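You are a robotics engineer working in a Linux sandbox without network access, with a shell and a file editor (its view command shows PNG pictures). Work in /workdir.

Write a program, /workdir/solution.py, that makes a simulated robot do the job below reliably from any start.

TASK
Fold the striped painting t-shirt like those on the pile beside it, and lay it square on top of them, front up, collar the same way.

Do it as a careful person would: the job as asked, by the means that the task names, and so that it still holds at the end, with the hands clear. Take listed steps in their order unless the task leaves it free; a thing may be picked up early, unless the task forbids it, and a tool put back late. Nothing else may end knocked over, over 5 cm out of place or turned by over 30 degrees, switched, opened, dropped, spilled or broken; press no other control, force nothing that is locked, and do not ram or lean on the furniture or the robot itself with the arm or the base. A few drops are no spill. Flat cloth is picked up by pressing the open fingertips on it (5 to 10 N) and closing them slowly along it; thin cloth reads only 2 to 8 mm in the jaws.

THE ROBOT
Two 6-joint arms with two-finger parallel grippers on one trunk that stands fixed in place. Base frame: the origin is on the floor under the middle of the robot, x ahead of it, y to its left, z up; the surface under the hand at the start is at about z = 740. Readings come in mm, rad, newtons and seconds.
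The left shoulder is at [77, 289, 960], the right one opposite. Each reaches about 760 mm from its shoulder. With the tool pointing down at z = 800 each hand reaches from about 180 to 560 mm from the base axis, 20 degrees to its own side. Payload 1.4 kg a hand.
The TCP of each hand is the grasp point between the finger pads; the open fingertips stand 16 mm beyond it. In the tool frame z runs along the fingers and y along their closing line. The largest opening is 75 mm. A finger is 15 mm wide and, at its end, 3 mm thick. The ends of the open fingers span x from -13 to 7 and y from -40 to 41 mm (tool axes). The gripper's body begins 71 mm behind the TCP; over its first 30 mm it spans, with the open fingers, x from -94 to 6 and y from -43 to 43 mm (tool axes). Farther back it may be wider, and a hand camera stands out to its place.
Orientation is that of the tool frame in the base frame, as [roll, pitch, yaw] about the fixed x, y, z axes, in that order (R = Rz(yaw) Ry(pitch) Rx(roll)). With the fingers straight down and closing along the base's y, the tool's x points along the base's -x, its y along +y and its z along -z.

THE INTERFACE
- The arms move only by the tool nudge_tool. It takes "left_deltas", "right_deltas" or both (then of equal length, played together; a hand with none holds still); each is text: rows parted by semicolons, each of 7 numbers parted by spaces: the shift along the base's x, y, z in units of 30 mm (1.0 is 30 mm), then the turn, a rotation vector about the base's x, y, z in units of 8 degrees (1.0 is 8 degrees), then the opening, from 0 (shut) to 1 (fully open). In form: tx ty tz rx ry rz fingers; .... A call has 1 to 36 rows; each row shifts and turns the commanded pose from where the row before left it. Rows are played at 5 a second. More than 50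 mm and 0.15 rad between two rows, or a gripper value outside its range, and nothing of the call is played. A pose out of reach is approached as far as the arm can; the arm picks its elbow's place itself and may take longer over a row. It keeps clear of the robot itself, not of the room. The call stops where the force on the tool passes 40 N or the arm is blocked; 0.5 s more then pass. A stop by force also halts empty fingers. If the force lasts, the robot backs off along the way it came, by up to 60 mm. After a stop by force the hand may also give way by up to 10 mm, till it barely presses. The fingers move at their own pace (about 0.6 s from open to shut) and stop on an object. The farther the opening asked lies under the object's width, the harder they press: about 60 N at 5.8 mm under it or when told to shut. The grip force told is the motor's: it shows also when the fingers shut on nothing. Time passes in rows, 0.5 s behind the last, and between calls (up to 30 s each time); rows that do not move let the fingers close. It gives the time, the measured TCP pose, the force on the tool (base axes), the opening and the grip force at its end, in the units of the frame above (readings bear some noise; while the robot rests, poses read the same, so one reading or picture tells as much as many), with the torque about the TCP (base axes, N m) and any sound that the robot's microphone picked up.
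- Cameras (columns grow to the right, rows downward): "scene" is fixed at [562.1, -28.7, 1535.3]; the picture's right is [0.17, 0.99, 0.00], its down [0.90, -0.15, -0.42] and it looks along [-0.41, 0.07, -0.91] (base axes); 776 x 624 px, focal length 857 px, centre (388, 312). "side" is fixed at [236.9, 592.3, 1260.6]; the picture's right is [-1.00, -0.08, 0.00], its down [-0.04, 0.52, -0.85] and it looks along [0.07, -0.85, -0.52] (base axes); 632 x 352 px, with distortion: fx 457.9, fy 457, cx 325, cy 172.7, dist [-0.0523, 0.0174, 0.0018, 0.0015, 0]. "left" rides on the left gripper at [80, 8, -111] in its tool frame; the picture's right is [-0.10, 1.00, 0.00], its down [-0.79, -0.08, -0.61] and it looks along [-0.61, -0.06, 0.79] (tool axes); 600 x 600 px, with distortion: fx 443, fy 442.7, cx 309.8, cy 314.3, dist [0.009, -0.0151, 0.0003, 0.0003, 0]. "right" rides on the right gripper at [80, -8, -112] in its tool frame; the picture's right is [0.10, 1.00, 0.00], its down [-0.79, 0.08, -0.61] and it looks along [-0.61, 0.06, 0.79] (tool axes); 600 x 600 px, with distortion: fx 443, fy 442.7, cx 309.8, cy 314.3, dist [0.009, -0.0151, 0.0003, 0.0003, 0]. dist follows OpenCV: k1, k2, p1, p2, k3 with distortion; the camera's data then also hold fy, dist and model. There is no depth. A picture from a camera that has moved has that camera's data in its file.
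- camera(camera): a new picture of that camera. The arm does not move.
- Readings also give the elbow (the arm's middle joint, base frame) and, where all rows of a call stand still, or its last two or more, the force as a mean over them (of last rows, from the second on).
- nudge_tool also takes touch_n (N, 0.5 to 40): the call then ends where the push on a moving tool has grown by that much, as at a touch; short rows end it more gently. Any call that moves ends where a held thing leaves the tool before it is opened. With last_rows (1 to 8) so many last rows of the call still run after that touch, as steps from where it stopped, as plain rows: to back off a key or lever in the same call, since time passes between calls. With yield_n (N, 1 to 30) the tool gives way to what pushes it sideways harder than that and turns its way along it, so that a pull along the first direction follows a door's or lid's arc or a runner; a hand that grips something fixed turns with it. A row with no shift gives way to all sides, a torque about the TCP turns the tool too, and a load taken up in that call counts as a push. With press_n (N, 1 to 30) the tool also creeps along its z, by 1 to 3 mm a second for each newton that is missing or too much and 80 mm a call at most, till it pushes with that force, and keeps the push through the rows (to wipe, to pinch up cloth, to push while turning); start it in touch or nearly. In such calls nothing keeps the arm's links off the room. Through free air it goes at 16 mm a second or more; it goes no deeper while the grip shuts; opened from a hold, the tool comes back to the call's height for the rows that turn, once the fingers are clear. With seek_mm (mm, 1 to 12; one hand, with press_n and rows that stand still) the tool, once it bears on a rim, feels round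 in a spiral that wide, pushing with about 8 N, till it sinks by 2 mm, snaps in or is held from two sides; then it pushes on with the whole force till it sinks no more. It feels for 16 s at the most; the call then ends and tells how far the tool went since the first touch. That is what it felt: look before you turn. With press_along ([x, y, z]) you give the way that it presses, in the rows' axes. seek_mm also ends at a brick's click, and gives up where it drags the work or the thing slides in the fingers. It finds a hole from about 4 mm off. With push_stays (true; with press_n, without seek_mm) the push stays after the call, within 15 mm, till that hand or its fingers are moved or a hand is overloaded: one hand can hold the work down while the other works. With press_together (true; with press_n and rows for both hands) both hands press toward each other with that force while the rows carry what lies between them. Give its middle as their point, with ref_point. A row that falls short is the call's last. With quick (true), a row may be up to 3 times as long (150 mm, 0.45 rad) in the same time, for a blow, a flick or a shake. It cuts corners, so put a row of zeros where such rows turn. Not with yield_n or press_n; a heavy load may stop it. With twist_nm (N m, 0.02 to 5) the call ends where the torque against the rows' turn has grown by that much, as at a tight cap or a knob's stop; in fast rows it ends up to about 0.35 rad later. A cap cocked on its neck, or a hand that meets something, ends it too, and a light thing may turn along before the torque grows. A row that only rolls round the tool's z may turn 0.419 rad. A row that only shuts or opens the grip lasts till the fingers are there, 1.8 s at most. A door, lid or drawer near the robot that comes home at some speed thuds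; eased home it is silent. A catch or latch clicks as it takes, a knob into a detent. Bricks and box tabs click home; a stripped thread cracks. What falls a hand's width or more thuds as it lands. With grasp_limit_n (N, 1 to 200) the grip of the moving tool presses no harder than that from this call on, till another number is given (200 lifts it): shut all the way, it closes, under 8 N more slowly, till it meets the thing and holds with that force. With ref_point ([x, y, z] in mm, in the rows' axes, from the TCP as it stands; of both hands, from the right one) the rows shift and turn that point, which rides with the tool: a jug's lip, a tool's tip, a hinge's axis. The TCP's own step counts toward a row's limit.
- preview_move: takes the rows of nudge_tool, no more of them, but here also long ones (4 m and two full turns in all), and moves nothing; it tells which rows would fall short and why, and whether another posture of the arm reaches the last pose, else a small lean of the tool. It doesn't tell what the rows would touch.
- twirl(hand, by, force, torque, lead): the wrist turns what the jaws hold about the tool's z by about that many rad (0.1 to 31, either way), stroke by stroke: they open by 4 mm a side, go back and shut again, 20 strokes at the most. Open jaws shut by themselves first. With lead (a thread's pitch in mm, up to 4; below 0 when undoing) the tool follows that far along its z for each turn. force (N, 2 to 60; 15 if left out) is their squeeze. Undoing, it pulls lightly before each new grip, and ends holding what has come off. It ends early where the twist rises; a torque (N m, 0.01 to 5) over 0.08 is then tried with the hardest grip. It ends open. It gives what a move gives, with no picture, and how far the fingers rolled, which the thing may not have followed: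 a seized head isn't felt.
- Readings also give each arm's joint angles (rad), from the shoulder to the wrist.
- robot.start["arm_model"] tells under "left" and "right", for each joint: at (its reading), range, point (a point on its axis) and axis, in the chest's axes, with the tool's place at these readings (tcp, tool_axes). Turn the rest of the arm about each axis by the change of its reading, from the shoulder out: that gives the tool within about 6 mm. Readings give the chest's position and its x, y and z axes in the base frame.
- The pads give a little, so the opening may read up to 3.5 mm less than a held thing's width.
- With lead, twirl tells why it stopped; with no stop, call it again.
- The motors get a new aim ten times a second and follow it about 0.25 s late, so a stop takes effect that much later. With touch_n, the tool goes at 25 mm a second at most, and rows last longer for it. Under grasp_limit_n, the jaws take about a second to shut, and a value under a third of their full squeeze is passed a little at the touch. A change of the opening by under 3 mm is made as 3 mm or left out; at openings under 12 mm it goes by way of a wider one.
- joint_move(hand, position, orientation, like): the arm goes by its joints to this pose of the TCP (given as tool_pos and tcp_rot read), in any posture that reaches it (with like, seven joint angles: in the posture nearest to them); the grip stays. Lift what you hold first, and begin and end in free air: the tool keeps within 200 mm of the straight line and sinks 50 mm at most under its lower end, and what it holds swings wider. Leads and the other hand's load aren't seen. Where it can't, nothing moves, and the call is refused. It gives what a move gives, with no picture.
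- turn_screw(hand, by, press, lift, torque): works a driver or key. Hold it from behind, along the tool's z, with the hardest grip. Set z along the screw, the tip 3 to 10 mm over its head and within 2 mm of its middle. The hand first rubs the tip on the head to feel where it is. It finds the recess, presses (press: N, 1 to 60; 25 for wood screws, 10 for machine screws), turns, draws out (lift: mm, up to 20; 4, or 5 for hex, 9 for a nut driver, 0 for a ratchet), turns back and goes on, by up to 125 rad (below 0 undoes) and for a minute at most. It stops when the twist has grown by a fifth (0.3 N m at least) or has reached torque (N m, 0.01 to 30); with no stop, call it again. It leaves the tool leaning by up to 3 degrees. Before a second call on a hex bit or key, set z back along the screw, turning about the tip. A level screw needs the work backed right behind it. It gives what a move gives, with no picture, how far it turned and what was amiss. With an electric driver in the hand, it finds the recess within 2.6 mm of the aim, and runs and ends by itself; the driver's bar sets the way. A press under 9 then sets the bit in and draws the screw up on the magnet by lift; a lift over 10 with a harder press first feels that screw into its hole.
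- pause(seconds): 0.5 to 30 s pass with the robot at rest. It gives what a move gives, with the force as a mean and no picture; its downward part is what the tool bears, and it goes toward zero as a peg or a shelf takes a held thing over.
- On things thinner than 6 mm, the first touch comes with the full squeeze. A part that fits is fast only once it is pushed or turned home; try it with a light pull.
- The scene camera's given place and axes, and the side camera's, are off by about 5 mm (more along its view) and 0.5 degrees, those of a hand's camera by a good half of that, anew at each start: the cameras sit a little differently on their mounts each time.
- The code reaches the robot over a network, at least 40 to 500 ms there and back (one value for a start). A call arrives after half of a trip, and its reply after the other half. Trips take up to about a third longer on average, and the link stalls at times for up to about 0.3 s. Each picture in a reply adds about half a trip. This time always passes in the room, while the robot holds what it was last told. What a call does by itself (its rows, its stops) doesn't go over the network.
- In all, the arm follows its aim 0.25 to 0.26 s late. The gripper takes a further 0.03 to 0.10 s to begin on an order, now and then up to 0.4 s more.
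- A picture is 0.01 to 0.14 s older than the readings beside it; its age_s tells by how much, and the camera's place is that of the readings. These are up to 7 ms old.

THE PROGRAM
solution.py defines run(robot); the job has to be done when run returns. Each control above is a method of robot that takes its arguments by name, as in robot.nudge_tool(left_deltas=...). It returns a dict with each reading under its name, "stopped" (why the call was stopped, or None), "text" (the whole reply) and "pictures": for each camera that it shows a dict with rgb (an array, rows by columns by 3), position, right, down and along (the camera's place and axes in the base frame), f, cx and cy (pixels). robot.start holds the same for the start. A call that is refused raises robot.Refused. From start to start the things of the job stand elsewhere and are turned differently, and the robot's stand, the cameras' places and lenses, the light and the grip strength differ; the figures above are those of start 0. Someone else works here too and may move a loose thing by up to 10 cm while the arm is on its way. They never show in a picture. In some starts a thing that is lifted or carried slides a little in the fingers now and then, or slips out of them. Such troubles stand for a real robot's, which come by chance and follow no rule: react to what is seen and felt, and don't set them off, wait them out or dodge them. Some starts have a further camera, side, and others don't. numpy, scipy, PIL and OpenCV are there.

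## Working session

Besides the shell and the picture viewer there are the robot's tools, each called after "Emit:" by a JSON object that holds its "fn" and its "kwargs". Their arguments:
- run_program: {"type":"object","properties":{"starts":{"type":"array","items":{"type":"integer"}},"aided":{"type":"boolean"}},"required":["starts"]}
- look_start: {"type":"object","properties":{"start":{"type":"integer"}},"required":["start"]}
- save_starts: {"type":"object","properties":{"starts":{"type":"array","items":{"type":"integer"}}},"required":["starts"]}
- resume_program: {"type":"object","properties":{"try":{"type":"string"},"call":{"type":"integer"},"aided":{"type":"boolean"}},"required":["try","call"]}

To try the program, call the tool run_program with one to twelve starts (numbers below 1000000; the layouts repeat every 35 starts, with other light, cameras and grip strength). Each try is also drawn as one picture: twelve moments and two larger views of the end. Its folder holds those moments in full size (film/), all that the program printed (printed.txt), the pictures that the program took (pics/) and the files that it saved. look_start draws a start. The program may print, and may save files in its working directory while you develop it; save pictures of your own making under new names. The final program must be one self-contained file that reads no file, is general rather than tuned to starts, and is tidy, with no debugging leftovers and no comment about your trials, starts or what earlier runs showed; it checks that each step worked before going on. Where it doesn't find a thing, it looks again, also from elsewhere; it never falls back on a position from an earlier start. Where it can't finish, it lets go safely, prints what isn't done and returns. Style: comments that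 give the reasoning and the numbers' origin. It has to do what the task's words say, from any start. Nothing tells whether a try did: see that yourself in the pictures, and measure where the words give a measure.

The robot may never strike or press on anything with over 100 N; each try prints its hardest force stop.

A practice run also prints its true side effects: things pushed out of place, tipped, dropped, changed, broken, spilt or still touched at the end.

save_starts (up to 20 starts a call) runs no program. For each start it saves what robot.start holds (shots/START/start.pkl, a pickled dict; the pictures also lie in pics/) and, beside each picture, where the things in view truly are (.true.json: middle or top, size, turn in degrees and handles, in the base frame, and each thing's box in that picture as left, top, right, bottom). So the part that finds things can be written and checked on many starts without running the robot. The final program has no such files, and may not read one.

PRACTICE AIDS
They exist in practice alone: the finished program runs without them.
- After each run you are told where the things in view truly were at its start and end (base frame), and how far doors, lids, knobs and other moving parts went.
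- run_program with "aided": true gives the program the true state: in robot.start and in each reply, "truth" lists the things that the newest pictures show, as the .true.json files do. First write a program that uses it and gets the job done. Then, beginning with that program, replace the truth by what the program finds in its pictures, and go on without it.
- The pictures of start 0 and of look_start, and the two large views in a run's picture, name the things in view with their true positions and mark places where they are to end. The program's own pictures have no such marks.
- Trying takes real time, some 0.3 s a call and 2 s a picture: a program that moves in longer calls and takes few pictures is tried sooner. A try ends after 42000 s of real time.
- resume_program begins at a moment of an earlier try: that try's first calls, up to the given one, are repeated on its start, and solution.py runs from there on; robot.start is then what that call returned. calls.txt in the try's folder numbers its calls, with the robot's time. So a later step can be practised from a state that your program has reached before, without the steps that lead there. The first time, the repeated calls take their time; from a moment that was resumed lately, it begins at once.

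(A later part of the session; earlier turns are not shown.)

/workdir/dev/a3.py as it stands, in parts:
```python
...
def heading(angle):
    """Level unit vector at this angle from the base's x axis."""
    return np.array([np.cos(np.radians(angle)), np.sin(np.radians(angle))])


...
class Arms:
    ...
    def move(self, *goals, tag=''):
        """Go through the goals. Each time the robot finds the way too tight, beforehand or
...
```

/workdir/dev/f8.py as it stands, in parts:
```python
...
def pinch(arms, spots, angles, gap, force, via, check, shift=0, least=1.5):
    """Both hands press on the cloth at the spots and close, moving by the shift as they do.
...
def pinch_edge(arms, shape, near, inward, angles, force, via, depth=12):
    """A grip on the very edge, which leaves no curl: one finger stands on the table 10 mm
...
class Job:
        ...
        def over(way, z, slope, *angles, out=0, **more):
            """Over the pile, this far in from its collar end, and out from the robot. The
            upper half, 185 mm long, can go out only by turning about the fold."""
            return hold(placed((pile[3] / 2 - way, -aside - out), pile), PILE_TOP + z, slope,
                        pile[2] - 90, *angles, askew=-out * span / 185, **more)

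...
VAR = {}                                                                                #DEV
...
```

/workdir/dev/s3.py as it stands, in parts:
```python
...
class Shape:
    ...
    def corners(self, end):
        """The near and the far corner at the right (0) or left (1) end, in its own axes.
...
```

```bash
cd /workdir && sed -n 1,330p dev/f8.py
```

```text
DRY = globals().get('DRY', False)                                                       #DEV
NTOP, TRUTH = [0], {}                                                                   #DEV
def note(reply):                                                                        #DEV
    for t in reply.get('truth') or []:                                                  #DEV
        if isinstance(t, dict): TRUTH[t['name'] + ('' if 'corners' in t else ' up' if t['centre'][2] > 760 else ' low')] = t   #DEV
    return reply                                                                        #DEV
def truth(tag):                                                                         #DEV
    for n, t in sorted(TRUTH.items()):                                                  #DEV
        if 'shirt' in n: log('    TRUTH', tag, n[-4:], *[np.array(t[k]).ravel().round() for k in ('centre', 'yaw', 'tilt', 'own_corners', 'neck', 'top_z') if k in t])   #DEV
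    TRUTH.clear()                                                                       #DEV
def pics(arms, *cs):                                                                    #DEV
    for c in cs:                                                                        #DEV
        try: note(arms.robot.camera(camera=c))                                          #DEV
        except arms.robot.Refused: pass                                                 #DEV
def savetop(arms, views, z, name, region=None):                                         #DEV
    W = np.array([v.from_above(cv2.erode(np.float32(v.marks != 0), disc(3)) + .002, arms.errors, z) for v in views])   #DEV
    W = W / np.array([1 + (np.linalg.norm(GRID - v.camera(arms.errors)[0][:2], axis=2) / 200) ** 6 for v in views])   #DEV
    im = (np.array([v.from_above(v.rgb, arms.errors, z) for v in views]) * W[..., None]).sum(0) / (W.sum(0)[..., None] + 1e-12)   #DEV
    im = cv2.resize(np.uint8(np.clip(im, 0, 255)), None, fx=2, fy=2, interpolation=cv2.INTER_CUBIC)   #DEV
    if region is not None: cv2.drawContours(im, [2 * c for c in cv2.findContours(region, 0, 1)[0]], -1, (0, 255, 0), 1)   #DEV
    NTOP[0] += 1; cv2.imwrite('top%02d_%s.png' % (NTOP[0], name), im[::-1, ::-1, ::-1])   #DEV
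    pickle.dump((arms.errors, [(v.hand, v.tcp, v.axes) for v in views]), open('top%02d.pkl' % NTOP[0], 'wb'))   #DEV
FAKE = {}                                                                               #DEV
# --------------------------------------------------------------------------------------
# Looking
# --------------------------------------------------------------------------------------

def pair(middle, z, angle, span):
    """Places for both hands, the left one on the side that the angle points to."""
    return at(middle + np.outer([0.5, -0.5], span * heading(angle)), z)


def snap(arms, hands=(LEFT, RIGHT)):
    """A new view from each of these hands."""
    pictures = [arms.robot.camera(camera=HANDS[k])["pictures"][HANDS[k]] for k in hands]
    return [View(k, picture, *arms.measured(), arms.widths()[k])
            for k, picture in zip(hands, pictures)]


def look(arms, middle, angle, span, gaps):
    """Views from both sides of a place, from 260 mm up. The fingers hide a part of each,
    and another part with another gap."""
    views = []
    for gap in gaps:
        arms.move(aim(pair(middle, 1000, angle + 90, span), np.add([-90, 90], angle), 0, 0, gap, 0), tag='look')
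        views += snap(arms)
    return views


def look_down(arms, places):
    """Views from the right hand alone, the only one that reaches over the pile."""
    arms.move(aim([360, 240, 1000], -45, 0, 0, hand=LEFT), tag='aside')
    views = []
    for x, y in places:
        arms.move(aim([min(x, 400), y, 1045], 90, -20, 0, OPEN, hand=RIGHT), tag='see pile')
        views += snap(arms, [RIGHT])
    return views


def find_shirt(arms):
    """The flat shirt's pose, and the views that show it. Its outline also calibrates the
    hands, so it is seen in postures like those of the work."""
    for middle in ([410, 30], [410, 130], [380, -80]):
        views = look(arms, middle, 0, 410, [OPEN])
        pose = search(table_map(views, arms.errors, TABLE + 2), SHIRT, range(-180, 180, 6))
        arms.move(aim([[540, 210, 880], [350, 60, 900]], [-45, 30], [15, 20], 0), tag='cal')
        views += snap(arms)
        arms.move(aim([[400, 190, 950], [400, -130, 950]], [-20, 20], 0, 0),
                  aim([[390, 10, 900], [520, -130, 880]], [-45, 45], [25, 15], 0), tag='cal')
        views += snap(arms)
        if DRY: return TRUE.copy(), views                                               #DEV
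        pose, errors = fit_shirt(views, *fit_shirt(views, pose, arms.errors))
        seen, alike = agreement(table_map(views, errors, TABLE + 2), filled(placed(SHIRT, pose)))
        log('    SHIRT', pose, 'agree %.2f %.2f' % (seen, alike), np.degrees(errors[:, :6]).ravel()); truth('shirt')   #DEV
        if seen > 0.5 and alike > 0.88:
            arms.errors = errors
            savetop(arms, views, TABLE + 2, 'cal', filled(placed(SHIRT, pose)))          #DEV
            return pose, views
    raise Trouble("no shirt lies flat on the table")


def find_pile(arms, shirt, expected=None, z=PILE_RIM):
    """The pile as (x, y, angle of its collar, length, width). Shirt is the region of the
    map to leave out. It is looked for where it is expected, then ever farther round."""
    tours = [[(370, -300), (370, -470)], [(300, -570), (400, -390), (400, -180)]]
    size = np.array([228.0, 188.0]) if expected is None else expected[3:]
    if expected is not None:
        tours.insert(0, expected[:2] + [(20, 0), (20, -70)])
    views = []
    for tour in tours:
        views += look_down(arms, tour)
        if DRY: return FAKE['pile'].copy()                                              #DEV
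        marks = table_map(views, arms.errors, z) * (1 - cv2.dilate(shirt, disc(9)))
        pose = search(marks, FOLDED * size, range(0, 180, 6))
        # The outline is nearly the same all four ways round, but the collar's end is plain.
        ways = pose[2] + np.arange(4) * 90
        end = [(68, -55), (90, -55), (90, 55), (68, 55)]
        blue = np.array([striped(views, arms.errors, z, placed(end, np.r_[pose[:2], way]))
                         for way in ways])
        way = (ways[(blue - np.roll(blue, 2)).argmin()] + 180) % 360 - 180
        pose = search(marks, FOLDED * size, way + np.arange(-12, 13, 4))
        pile = fit_pile(views, arms.errors, np.r_[pose, size], z)
        region = filled(placed(FOLDED * pile[3:], pile))
        seen, alike = agreement(marks, region)
        log('    PILE', pile, 'meant', expected, 'agree %.2f %.2f stripes' % (seen, alike), (blue * 1000).round()); truth('pile'); savetop(arms, views, z + 10, 'pile', region)   #DEV
        if seen > 0.55 and alike > 0.75:
            return pile if expected is None else np.r_[pile[:3], size]
    raise Trouble("the pile is not to be seen on the right")


def survey(arms, frame, pile):
    """The shape of the partly folded shirt, which was laid down at the frame."""
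    for shift in ([0, 0], [-30, -70], [-30, 70]):
        views = look(arms, placed((-135, 145), frame) + shift, frame[2], 470, [0, OPEN])
        marks = table_map(views, arms.errors, TABLE + 7)
        marks[filled(placed(FOLDED * (pile[3:] + 24), pile)) > 0] = -1
        region = cloth_region(marks, placed((-70, 170), frame))
        if DRY: region = filled(placed(np.array(FAKE['shape'], float), frame))           #DEV
        seen, _ = agreement(marks, region)
        pics(arms, 'scene', 'side'); savetop(arms, views, TABLE + 10, 'shape', region); log('    seen %.2f area %.0f' % (seen, region.sum() * CELL ** 2)); truth('shape')   #DEV
        if DRY: seen = 1                                                                 #DEV
        # Even as a strip it covers more than 400 by 150 mm, and it keeps its length of 450.
        if seen > 0.9 and region.sum() * CELL ** 2 > 400 * 150:
            shape = Shape(region, frame[2])
            s = shape; log('    SHAPE angle %.1f' % s.angle, 'ends', s.ends, 'corners', s.corners(0).ravel(), s.corners(1).ravel(), 'widths', s.widths())   #DEV
            if abs(np.ptp(shape.ends) - 445) < 45:
                return shape
    raise Trouble("the shirt does not lie as it should")


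def find_hem(arms, pile, expected):
    """The far corner of the dragged strip's hem, in the pile's axes. Only the right hand
    sees it, past the cloth that it holds; if it is hidden, it is taken to be as expected."""
    views = snap(arms, [RIGHT])
    marks = table_map(views, arms.errors, TABLE + 7)
    region = cloth_region(marks, placed(expected + [-40, 45], pile))
    savetop(arms, views, TABLE + 7, 'hem', region); truth('hem')                         #DEV
    along, across = local(GRID[region > 0], pile).T
    end = along[abs(across + 45) < 30].max(initial=0)
    far = across[abs(along - end + 35) < 15].min(initial=0)
    beside = marks[filled(placed([(end - back, far - out) for back, out in
                                  ((20, 5), (50, 5), (50, 15), (20, 15))], pile)) > 0]
    log('    HEM end %.0f expected %.0f swing %.0f beside %.2f' % (end, expected[0], far - expected[1], beside.mean()))   #DEV
    seen = abs(end - expected[0]) < 50 and beside.mean() < -0.7
    return np.array([end, far]) if seen else expected


# --------------------------------------------------------------------------------------
# Handling cloth
# --------------------------------------------------------------------------------------

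def pinch(arms, spots, angles, gap, force, via, check, shift=0, least=1.5):
    """Both hands press on the cloth at the spots and close, moving by the shift as they do.
    Check gets the views from just above and returns the spots, corrected. A grip thinner
    than least has too few layers, and is tried again, wider and harder."""
    shift = shift + np.zeros((2, 2))
    stages = ((spots, TABLE + 36, 0), (spots, TABLE, force), (spots + shift, TABLE, force))
    states = np.array([aim(at(xy, z), *angles, gap, -push * UP)[0] for xy, z, push in stages])
    angles = arms.ease(states, tied=False)[1, :, ANGLES]
    log('    pinch', spots.ravel(), angles.ravel())                                      #DEV
    # A pitched finger stands on an edge of its end, and a pressing arm draws in a little.
    lean = np.sin(np.radians(angles[:, 1]))
    z = TABLE + 1 + np.maximum(7 * lean, -16 * lean)
    lead = (5 - 14 * np.maximum(lean, 0))[:, None] * unit(spots - BASES[:, :2])
    arms.move(via, aim(at(spots + lead, z + 36), *angles.T, gap), tag='hover')
    spots = check(snap(arms))
    hands, ends = np.array([LEFT, RIGHT]), spots + shift
    for more in (0, 2, 4):
        xy, low = (spots + lead)[hands], z[hands]
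        again = [aim(at(xy, low + 2), push=0, hand=hands, rows=2),
                 aim(at(xy, low + 12), gap=gap + 3 * more, hand=hands, rows=3)] if more else []
        # The push is asked for only after a slow touch: a fast one peaks at over 40 N.
        arms.move(*again, aim(at(xy, low + 12), *angles[hands].T, hand=hands),
                  aim(at(xy, low), push=-UP, hand=hands, rows=3),
                  aim(push=-(force + more) * UP, hand=hands, rows=4), aim(),
                  aim(at((ends + lead)[hands], low), gap=0, hand=hands, rows=6), aim(), tag='pinch')
        pics(arms, 'left', 'right'); log('    GRIP', arms.widths(), 'lag', (spots + shift - arms.pose()[0][:, :2]).ravel())   #DEV
        # Friction may have held a hand back from where it was to close.
        ends = ends + 1.3 * np.clip(spots + shift - arms.pose()[0][:, :2], -15, 15)
        hands = np.flatnonzero(arms.widths() < least)
        if not len(hands):
            break
    if arms.widths().min() < 1:
        raise Trouble("the fingers got no hold of the shirt")
    arms.holding = True
    return spots + shift


def pinch_edge(arms, shape, near, inward, angles, force, via, depth=12):
    """A grip on the very edge, which leaves no curl: one finger stands on the table 10 mm
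    outside it and sweeps it against the other, which stays on the cloth."""
    inward = inward + np.zeros((2, 2))
    spots = np.array([shape.edge(*line) for line in zip(near, inward)]) + depth * inward
    log('    edge moved', ((spots - near) * inward).sum(1) - depth)                       #DEV

    def check(views):
        log('    HOVER agree %.2f %.2f' % agreement(table_map(views, arms.errors, TABLE + 5), shape.region))   #DEV
        if DRY: return spots                                                             #DEV
        if agreement(table_map(views, arms.errors, TABLE + 5), shape.region)[1] < 0.75:
            raise Trouble("the shirt has been moved")
        return spots

    return pinch(arms, spots, angles, 44, force, via, check, shift=18 * inward)


def release(arms, sweep=(0, 0)):
    """Open a little, so that the fingers miss the table, slip off the cloth and rise."""
    arms.holding = False
    pics(arms, 'scene', 'left', 'right')                                                 #DEV
    tips = arms.state[:, XYZ] + at(sweep, 0)
    arms.move(aim(gap=28), aim(tips, step=14), aim(tips + 70 * UP), tag='release')


def let_go(arms):
    """From anywhere: set down what is held, open, and rise clear of the things. Whatever
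    stops one of these moves, the others are still tried."""
    tips = arms.state[:, XYZ] + 8 * UP
    if arms.holding:
        tips[:, 2] = np.minimum(tips[:, 2], PILE_TOP + 40)
    arms.holding = False
    lifted = at(tips, np.maximum(tips[:, 2] + 60, 880))
    for goal in (aim(tips, push=0, step=25, rows=2), aim(gap=40, rows=2), aim(lifted, step=25)):
        with contextlib.suppress(Trouble, arms.robot.Refused):
            arms.move(goal, tag='let go')


def slide_shirt(arms, pose, shift, inner):
    """Draw the flat shirt along under the open fingers, held as near the hem as the table
    allows. Friction holds the soft arms back by a twentieth of the way."""
    lines = [placed([(a, side) for a in range(28, 300, 4)], pose) for side in (135, -135)]
    spots = np.array([line[np.argmax(line[:, 0] + shift[0] > inner)] for line in lines])
    ends, low = spots + 1.05 * shift, TABLE + 7
    log('    SLIDE', shift, spots.ravel())                                               #DEV
    arms.move(aim(at(spots + [40, 0], 860), [-10, 10], -20, 0, 50), aim(at(spots, low + 20)),
              aim(at(spots, low), push=-5 * UP, rows=3), aim(), aim(at(ends, low), step=10), aim(),
              aim(at(ends, low + 20), push=0, rows=3), aim(at(ends + [70, 0], 880)), tag='slide')
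    if DRY: TRUE[:2] += shift                                                            #DEV


def lay_down(length, drag):
    """(way, height) of the hands that lay a hanging cloth flat. It hangs as a chain whose
    pull is the friction (0.5) of the part that lies, and is dragged a little to stay taut."""
    part = np.array([0.06, 0.15, 0.26, 0.38, 0.5, 0.66])
    pull, hanging = 0.5 * part * length, (1 - part) * length
    way = part * length + pull * np.arcsinh(hanging / pull) + drag * np.minimum(1, 2 * part)
    return zip(way, np.hypot(hanging, pull) - pull)


def trail(length, lift):
    """How far the end of a dragged strip trails the hands that hold it at the lift. It
    hangs as that chain does, with a friction of 0.6; its stiffness adds 32 mm."""
    hanging = np.arange(50, length - 5)
    pull = 0.6 * (length - hanging)
    return np.interp(lift, np.hypot(hanging, pull) - pull,
                     length - hanging + pull * np.arcsinh(hanging / pull)) + 32


# --------------------------------------------------------------------------------------
# Moving the pile
# --------------------------------------------------------------------------------------

TURN_Y = -205.0       # the pile is turned here, as far right as the left hand reaches it
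# The fingertips push on the lower shirt, which bears the rest: at half its height, and
# 11 mm inside its outline, since the rounded edge gives no hold.
PILE_FOOT, PILE_INSET = TABLE + 11, 11.0


def push_pile(arms, pile, goal):
    """The right hand pushes the pile sideways with both fingers, whose tips lead."""
    way = np.sign(goal[1] - pile[1])

    def spot(pose, room, z, **more):
        tip = placed((3, -way * (pile[4] / 2 - PILE_INSET + 7 + room)), pose)
        return aim(at(tip, z), pose[2] - 90 * way, hand=RIGHT, **more)

    arms.move(spot(pile, 45, 900, pitch=0, roll=0, gap=OPEN), spot(pile, 40, 810, pitch=-15),
              spot(pile, 40, PILE_FOOT + 1, rows=3), spot(goal, 0, PILE_FOOT + 1, step=20), aim(rows=2),
              spot(goal, 35, PILE_FOOT + 2, step=20), spot(goal, 45, 880), tag='push')
    FAKE['pile'] = np.array(goal)                                                        #DEV


def carry_pile(arms, poses, squeeze):
    """Both hands clamp the pile by its sides and slide it through the poses. The left wrist
    cannot turn the upright side of its fingers to the pile. Their other sides slope by 30
    degrees, so that hand leans further than that, for its tips to lead."""
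    def sides(pose, room, z, squeeze=0, **more):
        left, right = pose[4] / 2 - PILE_INSET + room + np.array([3, 7])
        push = np.outer([-squeeze, squeeze], at(heading(pose[2] + 90), 0))
        # Under this load the left hand rides up a little and the right one sags.
        return aim(at(placed([(0, left), (0, -right)], pose), z + np.array([-3, 2])),
                   pose[2] - np.array([172, 90]), [0, -12], [40, 0], [0, OPEN], push, **more)

    first, last = poses[0], poses[-1]
    between = [a + (b - a) * part for a, b in zip(poses, poses[1:])
               for part in np.linspace(0, 1, 2 + int(abs(b - a)[2] / 6))[1:]]
    arms.move(sides(first, 52, 900), sides(first, 38, 810), sides(first, 38, PILE_FOOT, rows=3),
              sides(first, 0, PILE_FOOT, step=10), sides(first, 0, PILE_FOOT, squeeze, rows=3), aim(), tag='clamp')
    pics(arms, 'scene', 'side'); truth('clamped')                                        #DEV
    arms.move(*[sides(pose, 0, PILE_FOOT, squeeze, step=14) for pose in between], aim(), tag='turn')
    # The pile's friction holds the soft arms back; the readings tell by how much.
    lag = at(arms.state[:, XYZ] - arms.pose()[0], 0)
    arms.move(aim(arms.state[:, XYZ] + lag, rows=2), aim(), tag='lag')
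    pics(arms, 'scene', 'side'); truth('turned')                                         #DEV
    arms.move(sides(last, 0, PILE_FOOT, rows=3), sides(last, 34, PILE_FOOT, step=12),
              sides(last, 42, 810), sides(last, 52, 890), tag='unclamp')
    FAKE['pile'] = np.array(last)                                                        #DEV


# --------------------------------------------------------------------------------------
# The job
# --------------------------------------------------------------------------------------

class Job:
    """The steps in their order. Each looks for itself, so that it can be tried again."""

    def __init__(self, robot):
        self.arms = Arms(robot)
        self.pile = None      # where the pile was last seen
        self.home = None      # where it stood before it was moved
        self.frame = None     # where the first fold is laid: (x, y) at the collar, and angle
        self.strip = None     # the shirt's shape with both sides folded in
        self.inner = None     # the least x at which fingers press on the table
        self.squeeze = 4.0    # the force of the next clamp on the pile

    def attempt(self, step, tries=3):
        for left in range(tries)[::-1]:
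            try:
                return step()
            except (Trouble, self.arms.robot.Refused) as trouble:
                log('TROUBLE', step.__name__, trouble); pics(self.arms, 'scene', 'side', 'left', 'right')   #DEV
```

```bash
cd /workdir && sed -n 331,900p dev/f8.py
```

```text
                let_go(self.arms)
                if not left:
                    raise

    def grips(self, pose):
        """Two points of the right fold line, near the hem and near the shoulder."""
        return placed([(30, 4 - self.pile[4] / 2), (385, 11 - self.pile[4] / 2)], pose)

    def place_shirt(self):
        """Find both things, and slide the shirt till the hands reach its right fold line."""
        for _ in range(3):
            pose, views = find_shirt(self.arms)
            self.pile = find_pile(self.arms, filled(placed(SHIRT, pose)), self.pile)
            pile = placed(FOLDED * self.pile[3:], self.pile)
            if self.frame is None:
                # The table is taken to end 45 mm short of the nearest thing on it. The
                # near sleeve will reach 300 mm from the fold.
                edge = min(placed(SHIRT, pose)[:, 0].min(), pile[:, 0].min()) - 45
                self.inner = max(218, edge + 20)
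                self.frame = np.array([max(540, edge + 318), 0, -13])
            shifts = np.moveaxis(np.mgrid[-140:141:4, -140:141:4], 0, -1).reshape(-1, 2)
            near, far = (grip + shifts for grip in self.grips(pose))
            room = placed(SHIRT, pose)[:, 1].min() + shifts[:, 1] - pile[:, 1].max()
            # The left wrist must stay short of the right arm's plane, where that elbow is.
            beyond = dot(near - BASES[RIGHT, :2], heading(angle_of(far - BASES[RIGHT, :2]) + 90).T)
            lack = np.maximum([np.hypot(*(far - BASES[RIGHT, :2]).T) - 570, 3 * (80 - beyond[:, 0]),
                               -160 - near[:, 1], 5 * (self.inner - near[:, 0]), 5 * (15 - room)], 0)
            # Cloth follows well toward the hem; sideways it is more apt to ruck.
            shift = shifts[((lack ** 2).sum(0) + shifts ** 2 @ [0.02, 0.4]).argmin()]
            log('    PLACE', shift, 'lack', lack[:, (shifts == shift).all(1)].ravel())   #DEV
            if np.hypot(*shift) < 28:
                return pose, views
            slide_shirt(self.arms, pose, shift, self.inner)
        raise Trouble("the shirt stays out of reach")

    def fold_first_side(self):
        """Lift the shirt by its right fold line, turn it a quarter, and lay it down away
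        from the robot. It then lies face down, collar to the right, that side folded in."""
        arms = self.arms
        pose, views = self.place_shirt()

        def check(close_views):
            if DRY: return self.grips(pose)                                              #DEV
            found, errors = fit_shirt(views + close_views, pose, arms.errors)
            marks = table_map(close_views, errors, TABLE + 2)
            log('    HOVER', found, 'agree %.2f %.2f' % agreement(marks, filled(placed(SHIRT, found))))   #DEV
            if agreement(marks, filled(placed(SHIRT, found)))[1] < 0.85:
                raise Trouble("the shirt has been moved")
            arms.errors = errors
            return self.grips(found)

        # Front and back together read 3 mm; with the front alone the shirt would shear.
        spots, yaw = self.grips(pose), pose[2] + np.array([-12, 10])
        via = aim(at(spots + [[30, 70], [0, -50]], 850), yaw, 0, 0, 46)
        middle = pinch(arms, spots, (yaw, 0, 0), 46, 9, via, check, least=2.4).mean(0)
        span, first_yaw = np.hypot(*(spots[0] - spots[1])) + 2, arms.state[:, 3]

        def hold(middle, z, turned=1, pitch=0, **more):
            angle = (pose[2] + 180) * (1 - turned) + (self.frame[2] + 90) * turned
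            last_yaw = np.array([-100, -73] if turned == 1 and z < 900 else [-80, -45])
            return aim(pair(middle, z, angle, span), first_yaw * (1 - turned) + last_yaw * turned,
                       pitch, 16 * (z > 1000), push=0, step=38, **more)

        def short_of_fold(way):
            return placed((-way, span / 2), self.frame)

        # The body hangs 240 mm from the grips, the sleeve 340 mm. Lifted clear, the sleeve
        # swings to the near side and touches down first.
        body = HALF_SHIRT[0][1] + self.pile[4] / 2 - 23
        arms.move(hold(middle, 785, 0, None, rows=2), hold(middle + [0, 50], 850, 0.2),
                  hold((middle + [380, 90]) / 2, 910, 0.42),
                  hold(short_of_fold(150) - [20, 90], 970, 0.68), hold(short_of_fold(302), 1085),
                  hold(short_of_fold(327), 1092), aim(), hold(short_of_fold(290), TABLE + body + 12),
                  *[hold(short_of_fold(290 - way), TABLE + z) for way, z in lay_down(body, 285 - body)],
                  hold(short_of_fold(0), TABLE + 22), tag='R1')
        release(arms)
        FAKE['shape'] = [(23, 386), (23, -40), (-120, -62), (-315, 47), (-262, 140), (-229, 125), (-229, 386)]   #DEV

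    def fold_second_side(self):
        """Fold the near side over by its hem corner and its cuff, to the pile's width."""
        arms = self.arms
        shape = survey(arms, self.frame, self.pile)
        (near, end), (far, _) = shape.corners(1)
        outermost = shape.points @ [-1, -0.25]
        cuff = shape.points[outermost > outermost.max() - 3].mean(0)
        edges = np.array([(near, end - 13), cuff])
        flaps = np.array([far, shape.sides(cuff[1])[1]]) - edges[:, 0] - self.pile[4] + [4, 6]
        edges, yaw = edges @ shape.axes, shape.angle + np.array([-90, 90])
        log('    edges', edges.ravel(), 'flaps', flaps)                                   #DEV
        via = aim(at(edges + 30 * shape.across, 860), yaw, 0, 0, 44)
        grips = pinch_edge(arms, shape, edges, shape.across, (yaw, 0, 0), 7, via)
        # An edge travels twice its flap; the grips are 34 mm in, before and after.
        ways = np.maximum(2 * flaps - 68, 10)
        arch = ((0.03, 0.13), (0.25, 0.31), (0.5, 0.36), (0.78, 0.23), (1, 0))
        arms.move(*[aim(at(grips + np.outer(part * ways, shape.across),
                           TABLE + np.array([14, 18]) + rise * ways), push=0, step=25)
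                    for part, rise in arch], tag='S3')
        release(arms)
        FAKE['shape'] = [(23, 386), (23, -40), (-69, -64), (-161, -40), (-161, 386)]     #DEV
        self.strip = survey(arms, self.frame, self.pile)
        if self.strip.widths().max() > self.pile[4] + 40:
            raise Trouble("the second side does not stay folded")

    def carry(self, poses):
        """The joints' friction takes an unknown part of the squeeze, so each further clamp
        is firmer. Above 6 N it would tilt the light pile."""
        self.pile = poses[-1]
        carry_pile(self.arms, poses, self.squeeze)
        self.squeeze = min(self.squeeze + 0.8, 6)

    def push(self, y, angle):
        pile, self.pile = self.pile, np.r_[self.pile[0], y, angle, self.pile[3:]]
        push_pile(self.arms, pile, self.pile)

    def bring_pile(self, strip):
        """Set the pile in line with the strip, collar to collar and 26 mm from it."""
        arms = self.arms
        middle = strip.sides(strip.ends.mean()).mean()
        goal = np.r_[[middle, strip.ends[0] - 26 - self.pile[3] / 2] @ strip.axes,
                     strip.angle + 90, self.pile[3:]]
        for left in range(6)[::-1]:
            pile = self.pile = find_pile(arms, strip.region, self.pile)
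            if self.home is None:
                self.home = pile
            off = abs(np.r_[strip.axes @ (pile - goal)[:2], pile[2] - goal[2]])
            log('    OFF', strip.axes @ (pile - goal)[:2], pile[2] - goal[2])             #DEV
            if (off < np.multiply([10, 14, 3], 1 if left > 1 else 1.8)).all():
                return
            if pile[1] < TURN_Y - 35:
                self.push(TURN_Y, pile[2])
            else:
                clear = goal - np.r_[36 * strip.along, 0, 0, 0]    # room for its corners to swing
                self.carry([pile, clear, goal] if off[2] > 15 else [pile, goal])
        raise Trouble("the pile could not be set in line with the shirt")

    def fold_onto_pile(self):
        """Drag the strip by its shoulders till the hem lies on the pile's collar end, then
        bring the shoulders back over it. That makes the last fold in place, front up."""
        arms = self.arms
        strip, self.strip = self.strip or survey(arms, self.frame, self.pile), None
        self.bring_pile(strip)
        pile = self.pile
        corners = strip.corners(0)
        corners[:, 1] = corners[:, 1].mean()
        corners, yaw = corners @ strip.axes, np.array([-45, 42])
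        angles = (strip.angle + yaw, [20, 8], 7)
        via = aim(at(corners + [[-30, 110], [0, 0]], 880), *angles, 44)
        grips = pinch_edge(arms, strip, corners, heading(strip.angle + yaw + 90).T, angles, 8, via, 7)
        middle, span = grips.mean(0), np.hypot(*(grips[0] - grips[1])) + 10
        aside = middle @ strip.across - strip.sides(strip.ends.mean()).mean()
        length = strip.ends[1] - middle @ strip.along
        skew = -np.diff(arms.pose()[0][:, :2] @ strip.along)[0]
        log('    S4 length %.0f span %.0f aside %.0f skew %.1f' % (length, span, aside, skew))   #DEV

        def hold(middle, z, slope, angle, yaw, pitch, roll=0, step=30, askew=0, **more):
            """The cloth leaves the hands at the slope: 0 is to the left, 90 is down."""
            run, drop = (skew + askew) * heading(slope)
            tips = pair(middle, z, angle + 180, span)
            tips += np.outer([0.5, -0.5], at(run * heading(angle + 90), -drop))
            return aim(tips, np.add(angle, yaw), pitch, roll, push=0, step=step, **more)

        def over(way, z, slope, *angles, out=0, **more):
            """Over the pile, this far in from its collar end, and out from the robot. The
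            upper half, 185 mm long, can go out only by turning about the fold."""
            return hold(placed((pile[3] / 2 - way, -aside - out), pile), PILE_TOP + z, slope,
                        pile[2] - 90, *angles, askew=-out * span / 185, **more)

        arms.move(hold(middle, 785, 30, strip.angle, yaw, None, rows=2),
                  hold(middle - 12 * strip.along, 880, 50, strip.angle, yaw, [30, 12]),
                  over(0, 148, 65, yaw, [45, 16]), over(105, 148, 65, yaw, [55, 16], -5), tag='pull')
        # The strip is stiff in its plane: one hand ahead by 1 mm swings the hem by 3 mm.
        expected = np.array([pile[3] / 2 - 105 + trail(length, 190), -strip.widths()[-1] / 2])
        late, swing = find_hem(arms, pile, expected) - expected
        skew += np.clip(0.45 * swing, -15, 15)
        arms.move(over(135, 185, 65, yaw, [55, 16]), over(190, 240, 65, yaw, [55, 16], 0),
                  over(17 + trail(length, 255) + 0.7 * late, 255, 65, yaw, [55, 16], step=22), tag='drag')
        pics(arms, 'scene', 'side', 'right'); truth('drag')                              #DEV
        end, last_yaw, bow = VAR['end'], [-10, 40], VAR['bow']
        arms.move(over(238, 205, 90, yaw, [50, 15], out=0.4 * bow),
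                  over(end + 113, 182, 115, [-35, 42], [40, 15], -10, out=3 + 0.9 * bow),
                  over(end + 68, 145, 135, [-20, 41], [30, 13], -22, out=4 + bow),
                  over(end + 30, 100, 150, last_yaw, [25, 12], -30, out=5 + 0.7 * bow),
                  over(end, 38, 170, last_yaw, [20, 12], -30, out=5, step=22), tag='S4')
        # Swept forward, the fingers lay the collar flat instead of leaving it standing.
        release(arms, 35 * heading(pile[2]))

    def check_stack(self):
        """The most that the shirt stands out over the pile's edges."""
        arms, pile = self.arms, self.pile
        views = look_down(arms, pile[:2] + [(0, 50), (10, -25), (20, -100)])
        if DRY: return 0                                                                 #DEV
        region = cloth_region(table_map(views, arms.errors, PILE_TOP + 18), pile[:2])
        points = local(GRID[region > 0], pile)
        pics(arms, 'scene', 'side'); truth('done')                                       #DEV
        log('    RESULT', points.min(0) + pile[3:] / 2, points.max(0) - pile[3:] / 2); savetop(arms, views, PILE_TOP + 20, 'done', filled(placed(FOLDED * pile[3:], pile)))   #DEV
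        return (abs(points) - pile[3:] / 2).max()

    def return_pile(self):
        """Turn the pile back and push it to where it stood."""
        arms, home = self.arms, self.home
        for left in range(6)[::-1]:
            pile = self.pile = find_pile(arms, np.zeros(GRID.shape[:2], np.uint8), self.pile, PILE_TOP)
            off, within_reach = abs(pile - home), pile[1] > TURN_Y - 35
            # A push squares the pile by itself, but does not mend its x.
            astray = (off[[0, 2]] > ([20, 16] if within_reach and left > 3 else [35, 22])).any()
            if not astray and off[1] < 20:
                return
            if left and astray and within_reach:
                # The push that follows drifts outward by about a centimetre.
                self.carry([pile, np.r_[home[0] - 8, TURN_Y, home[2:]]])
            elif left:
                self.push(TURN_Y if astray else home[1], home[2])
        raise Trouble("the pile is not back in its place")


def run(robot):
    k = ST.index(SID) if SID in ST else SID % 12                                         #DEV
    VAR.update({n: v[k // d % len(v)] for n, (d, v) in VARIANTS.items()}); log('VARIANT', VAR)   #DEV
    if DRY: FAKE['pile'] = np.array([*PILE0[:2], 1, 227, 187.])                          #DEV
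    camera = robot.camera; robot.camera = lambda **k: note(camera(**k))                  #DEV
    job = Job(robot)
    try:
        job.attempt(job.fold_first_side)
        job.attempt(job.fold_second_side)
        job.attempt(job.fold_onto_pile)
        if job.check_stack() > 25:
            print("Not done: the shirt does not lie square on the pile.")
    except (Trouble, robot.Refused) as trouble:
        log('FAILED', trouble)                                                           #DEV
        print("Not done: the shirt is not folded on the pile, as %s." % trouble)
    try:
        if job.home is not None:
            job.attempt(job.return_pile, tries=2)
    except (Trouble, robot.Refused) as trouble:
        log('FAILED', trouble)                                                           #DEV
        print("Not done: the pile is not put back, as %s." % trouble)
    if job.home is not None:                                                             #DEV
        job.check_stack(); h = job.home                                                  #DEV
        job.arms.move(aim([h[0], h[1] - 130, 850], 90, 25, 0, hand=RIGHT), tag='sideview'); pics(job.arms, 'right')   #DEV
VAR = {}                                                                                #DEV
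ST = [227, 229, 233, 235, 236, 237, 238, 239, 243, 256, 248, 241]                       #DEV
VARIANTS = dict(bow=(1, (0, 20, 35)), end=(1, (57,)))   #DEV
```

```bash
cd /workdir && cp dev/f8.py dev/f9.py && python3 - <<'EOF'
p='dev/f9.py'
s=open(p).read()
def rep(a,b):
    global s
    assert s.count(a)==1,(s.count(a),a)
    s=s.replace(a,b)
rep('''def pinch_edge(arms, shape, near, inward, angles, force, via, depth=12):''','''def pinch_edge(arms, shape, near, inward, angles, force, via, depth=12, sweep=18, least=1.5):''')
rep('''    return pinch(arms, spots, angles, 44, force, via, check, shift=18 * inward)''','''    return pinch(arms, spots, angles, 44, force, via, check, np.reshape(sweep, (-1, 1)) * inward, least)''')
rep('''        corners[:, 1] = corners[:, 1].mean()
''','''        corners[:, 1] = corners[:, 1].mean() + 4
''')
rep('''        grips = pinch_edge(arms, strip, corners, heading(strip.angle + yaw + 90).T, angles, 8, via, 7)
''','''        grips = pinch_edge(arms, strip, corners, heading(strip.angle + yaw + 90).T, angles, 8, via,
                           depth=7, sweep=[21, 24], least=1.75)
''')
rep('''        end, last_yaw, bow = VAR['end'], [-10, 40], VAR['bow']
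        arms.move(over(238, 205, 90, yaw, [50, 15], out=0.4 * bow),
                  over(end + 113, 182, 115, [-35, 42], [40, 15], -10, out=3 + 0.9 * bow),
                  over(end + 68, 145, 135, [-20, 41], [30, 13], -22, out=4 + bow),
                  over(end + 30, 100, 150, last_yaw, [25, 12], -30, out=5 + 0.7 * bow),
                  over(end, 38, 170, last_yaw, [20, 12], -30, out=5, step=22), tag='S4')
''','''        end = VAR['end']
        arms.move(over(238, 205, 90, yaw, [50, 15], out=8),
                  over(end + 113, 182, 115, [-35, 42], [40, 15], -10, out=20),
                  over(end + 68, 145, 135, [-20, 41], [30, 13], -22, out=22),
                  over(end + 30, 100, 150, [-10, 40], [25, 12], -30, out=16),
                  over(end, 38, 170, [-10, 40], [20, 12], -30, out=1, step=22), tag='S4')
''')
open(p,'w').write(s)
EOF
grep -n "PILE\|push\]\|push \|OFF\|TRUTH pile" runs/019_start233/log.txt | tail -40; cat dev/an8.py
```

```text
114:    TRUTH pile hirt [504. 172. 747.] [510. 404. 761. 546. 358. 753. 415.  82. 746. 504.  79. 767.] [461. -20. 742.] [771.]
115:    OFF [-101.4  -59.1] -76.28671587426008
144:    PILE [ 435.3 -186.6   77.4  223.4  182.3] meant [ 440.7 -173.2   79.   227.5  184.3] agree 0.96 1.00 stripes [-11.  25.  55.  27.]
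145:    TRUTH pile  low [ 446. -173.  750.] [-13.] [0]
146:    TRUTH pile t up [ 434. -185.  771.] [-13.] [0]
147:    TRUTH pile hirt [504. 172. 747.] [510. 404. 761. 546. 358. 753. 415.  82. 746. 504.  79. 767.] [461. -20. 742.] [771.]
148:    OFF [ -2.7 -14.1] -1.6059367649551461
175:    PILE [ 434.1 -169.2   81.8  224.4  183.6] meant [ 440.7 -173.2   79.   227.5  184.3] agree 0.93 0.99 stripes [-11.  32.  48.  24.]
176:    TRUTH pile  low [ 453. -155.  750.] [-11.] [0]
177:    TRUTH pile t up [ 429. -168.  771.] [-6.] [0]
178:    TRUTH pile hirt [504. 172. 747.] [510. 404. 761. 546. 358. 753. 415.  82. 746. 504.  79. 767.] [461. -20. 742.] [771.]
179:    OFF [-7.2  2.7] 2.838763357470526
236:    PILE [ 440.4 -160.4   83.8  239.   208.5] meant [ 434.1 -169.2   81.8  227.5  184.3] agree 0.82 0.99 stripes [-3. 51. 59. 58.]
237:    TRUTH pile  low [ 453. -155.  750.] [-11.] [0]
238:    TRUTH pile t up [ 429. -168.  771.] [-6.] [0]
239:    TRUTH pile hirt [ 437. -157.  794.] [ 428.  -46.  792.  469.  -73.  793.  411. -118.  805.  423. -119.  790.] [452. -62. 797.] [831.]
269:    PILE [ 329.9 -207.6    7.8  238.7  196.8] meant [ 316.1 -205.     1.4  227.5  184.3] agree 0.91 0.92 stripes [-4. 51. 55. 57.]
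270:    TRUTH pile  low [ 337. -200.  750.] [-84.] [0]
271:    TRUTH pile t up [ 317. -196.  771.] [-81.] [0]
272:    TRUTH pile hirt [ 331. -204.  794.] [ 435. -166.  790.  420. -212.  793.  361. -169.  805.  363. -180.  790.] [ 426. -193.  796.] [829.]
273:.. push slack/stand/table/gap [  8.  96.  66. 105.] spare 0 of 32 end [ 360.  240. 1000.  -45.    1.    1.  330. -288.  880.   91.  -15.    0.]
274:[push] rows 32 t=248.5 real 94  
285:    PILE [ 338.  -442.7    0.3  234.3  184.7] meant [ 329.9 -420.8    1.4  227.5  184.3] agree 0.84 0.88 stripes [-5. 50. 41. 59.]
286:    TRUTH pile  low [ 353. -431.  750.] [-92.] [0]
287:    TRUTH pile t up [ 333. -427.  771.] [-90.] [0]
288:    TRUTH pile hirt [ 345. -436.  794.] [ 454. -415.  790.  432. -459.  792.  381. -406.  805.  381. -418.  790.] [ 441. -441.  796.] [829.]
289:.. push slack/stand/table/gap [  8. 127.  66. 486.] spare 0 of 40 end [ 360.  240. 1000.  -45.    1.    1.  344. -554.  880.  -89.  -15.   -0.]
290:[push] rows 36 t=261.8 real 40  
291:[push] rows 4 t=263.5 real 11  
302:    PILE [ 338.3 -440.9    3.3  232.   185.8] meant [ 338.  -420.8    1.4  227.5  184.3] agree 0.84 0.86 stripes [-4. 49. 45. 55.]
303:    TRUTH pile  low [ 353. -427.  750.] [-90.] [0]
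304:    TRUTH pile t up [ 333. -425.  771.] [-89.] [0]
305:    TRUTH pile hirt [ 346. -434.  794.] [ 454. -411.  790.  433. -455.  792.  380. -403.  805.  381. -415.  790.] [ 441. -436.  795.] [829.]
306:.. push slack/stand/table/gap [  8. 132.  66. 488.] spare 0 of 40 end [ 360.  240. 1000.  -45.    1.    1.  345. -554.  880.  -89.  -15.   -0.]
307:[push] rows 36 t=281.3 real 33  
308:[push] rows 4 t=282.9 real 8  
319:    PILE [ 338.7 -438.7    2.7  232.7  185.7] meant [ 338.3 -420.8    1.4  227.5  184.3] agree 0.83 0.88 stripes [-4. 52. 46. 53.]
320:    TRUTH pile  low [ 354. -425.  750.] [-89.] [0]
321:    TRUTH pile t up [ 333. -423.  771.] [-88.] [0]
322:    TRUTH pile hirt [ 346. -433.  794.] [ 454. -408.  790.  433. -452.  792.  380. -402.  805.  380. -413.  790.] [ 441. -434.  795.] [829.]
import sys,re,numpy as np
def nums(t): return np.array([float(x) for x in re.findall(r'-?\d+\.?\d*(?:e-?\d+)?',t)])
for d in sys.argv[1:]:
    L=open(d+'/log.txt').read().split('\n'); out=[]; home=None
    for i,l in enumerate(L):
        if l.startswith('    PILE'):
            p=nums(re.search(r'PILE \[(.*?)\]',l)[1]); q=re.search(r'meant \[(.*?)\]',l); m=nums(q[1]) if q else p
            if last if home is not None else True: out.append('%s(%d,%d,%d)'%(last if home is not None else '',*(p-m)[:3].round()) if home is not None else 'x%d'%p[0])
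            home=p; last=''
        elif re.match(r'(\.\.|!!) turn',l): last='C'
        elif re.match(r'(\.\.|!!) push',l): last='P'
        elif re.match(r'(\.\.|!!) S4',l): out.append('||')
    print(d[-3:],' '.join(out)[:150])
```

```bash
cd /workdir; python3 dev/an8.py runs/019_start*; cat dev/dry3.py
```

```text
227 x330 P(0,-6,1) C(0,-11,1) || C(2,11,-1) P(-2,0,-3)
229 x380 P(1,-3,2) C(-7,0,0) || C(6,8,4) P(15,-4,0)
233 x324 P(6,-7,1) C(-5,-13,-2) C(-7,4,3) || C(14,-3,6) P(8,-22,-1) P(0,-20,2) P(0,-18,1)
235 x329 P(-1,-5,2) C(-6,4,3) || C(8,11,7) P(14,-5,1)
236 x329 P(0,0,2) C(-9,-34,0) C(-2,-5,2) || C(8,0,6) P(11,-1,0)
237 x329 P(3,-7,1) C(-11,-8,2) || C(8,9,4) P(4,-15,-1)
238 x378 P(0,-2,2) C(-7,-13,3) C(-5,2,3) C(-10,10,2) || C(17,16,3) P(17,5,-2)
239 x326 P(10,-10,2) C(-7,-2,0) || C(22,1,3) P(22,-6,-1) P(14,-7,3) C(19,2,2) P(9,11,-1)
241 x329 P(0,-8,2) C(-1,-4,1) || C(8,-7,6) P(11,-9,-1)
243 x381 P(3,-4,2) C(-4,-5,2) || || C(8,6,2) P(12,0,-4)
248 x385 P(-1,-3,2) C(-10,-16,-1) C(-5,-4,3) || C(2,9,5) P(19,2,-1)
256 x325 P(3,-5,1) C(-8,8,1) || C(2,10,8) P(15,-1,-2)
"""Kinematic dry run of solution.py (v3): no cloth, perfect arms."""
import sys,os,pickle,json,glob,time,numpy as np
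sys.path.insert(0,'/workdir/dev'); from tv3 import truth
from scipy.spatial.transform import Rotation as Rot
PY={}
for sid in map(int,sys.argv[1].split(',')):
    os.makedirs(f'/tmp/dry/start{sid}',exist_ok=True); os.chdir(f'/tmp/dry/start{sid}')
    if os.path.exists('log.txt'): os.remove('log.txt')
    tp,pile=truth(sid)
    ns={'DRY':True,'TRUE':tp,'PILE0':pile['centre'] if pile else [380,-475]}; exec(open('/workdir/solution.py').read(),ns); ns['savetop']=lambda *a,**k:None
    class R:
        Refused=KeyError
        def __init__(s): s.start=pickle.load(open(f'/workdir/shots/{sid%35}/start.pkl','rb')); s.r=dict(s.start)
        def nudge_tool(s,**k):
            for h in ('left','right'):
                if h+'_deltas' not in k: continue
                p=np.array(s.r[h+'_tool_pos']);Q=Rot.from_euler('xyz',s.r[h+'_tcp_rot']); rows=k[h+'_deltas'].split(';')
                for row in rows:
                    x=np.array(row.split(),float); p=p+30*x[:3];Q=Rot.from_rotvec(np.radians(8*x[3:6]))*Q
                    assert np.linalg.norm(x[:3])*30<=50 and np.linalg.norm(np.radians(8*x[3:6]))<=.15 and 0<=x[6]<=1
                s.r[h+'_tool_pos']=p;s.r[h+'_tcp_rot']=Q.as_euler('xyz');s.r[h+'_width']=max(4,75*x[6])
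            s.r['time_s']+=0.2*len(rows)+0.8; s.r['text']=''; s.r['stopped']=None; return dict(s.r)
        def preview_move(s,**k): return {'text':''}
        def camera(s,camera): s.r['time_s']+=.3; return {'pictures':s.start['pictures']}
    t=time.process_time(); r=R(); ns['run'](r); print(sid,'time',round(r.r['time_s']),'cpu',round(time.process_time()-t,1)); sys.stdout.flush(); os.system("grep -E '%s' log.txt | head -60"%(sys.argv[2] if len(sys.argv)>2 else '!!|FAILED'))
```

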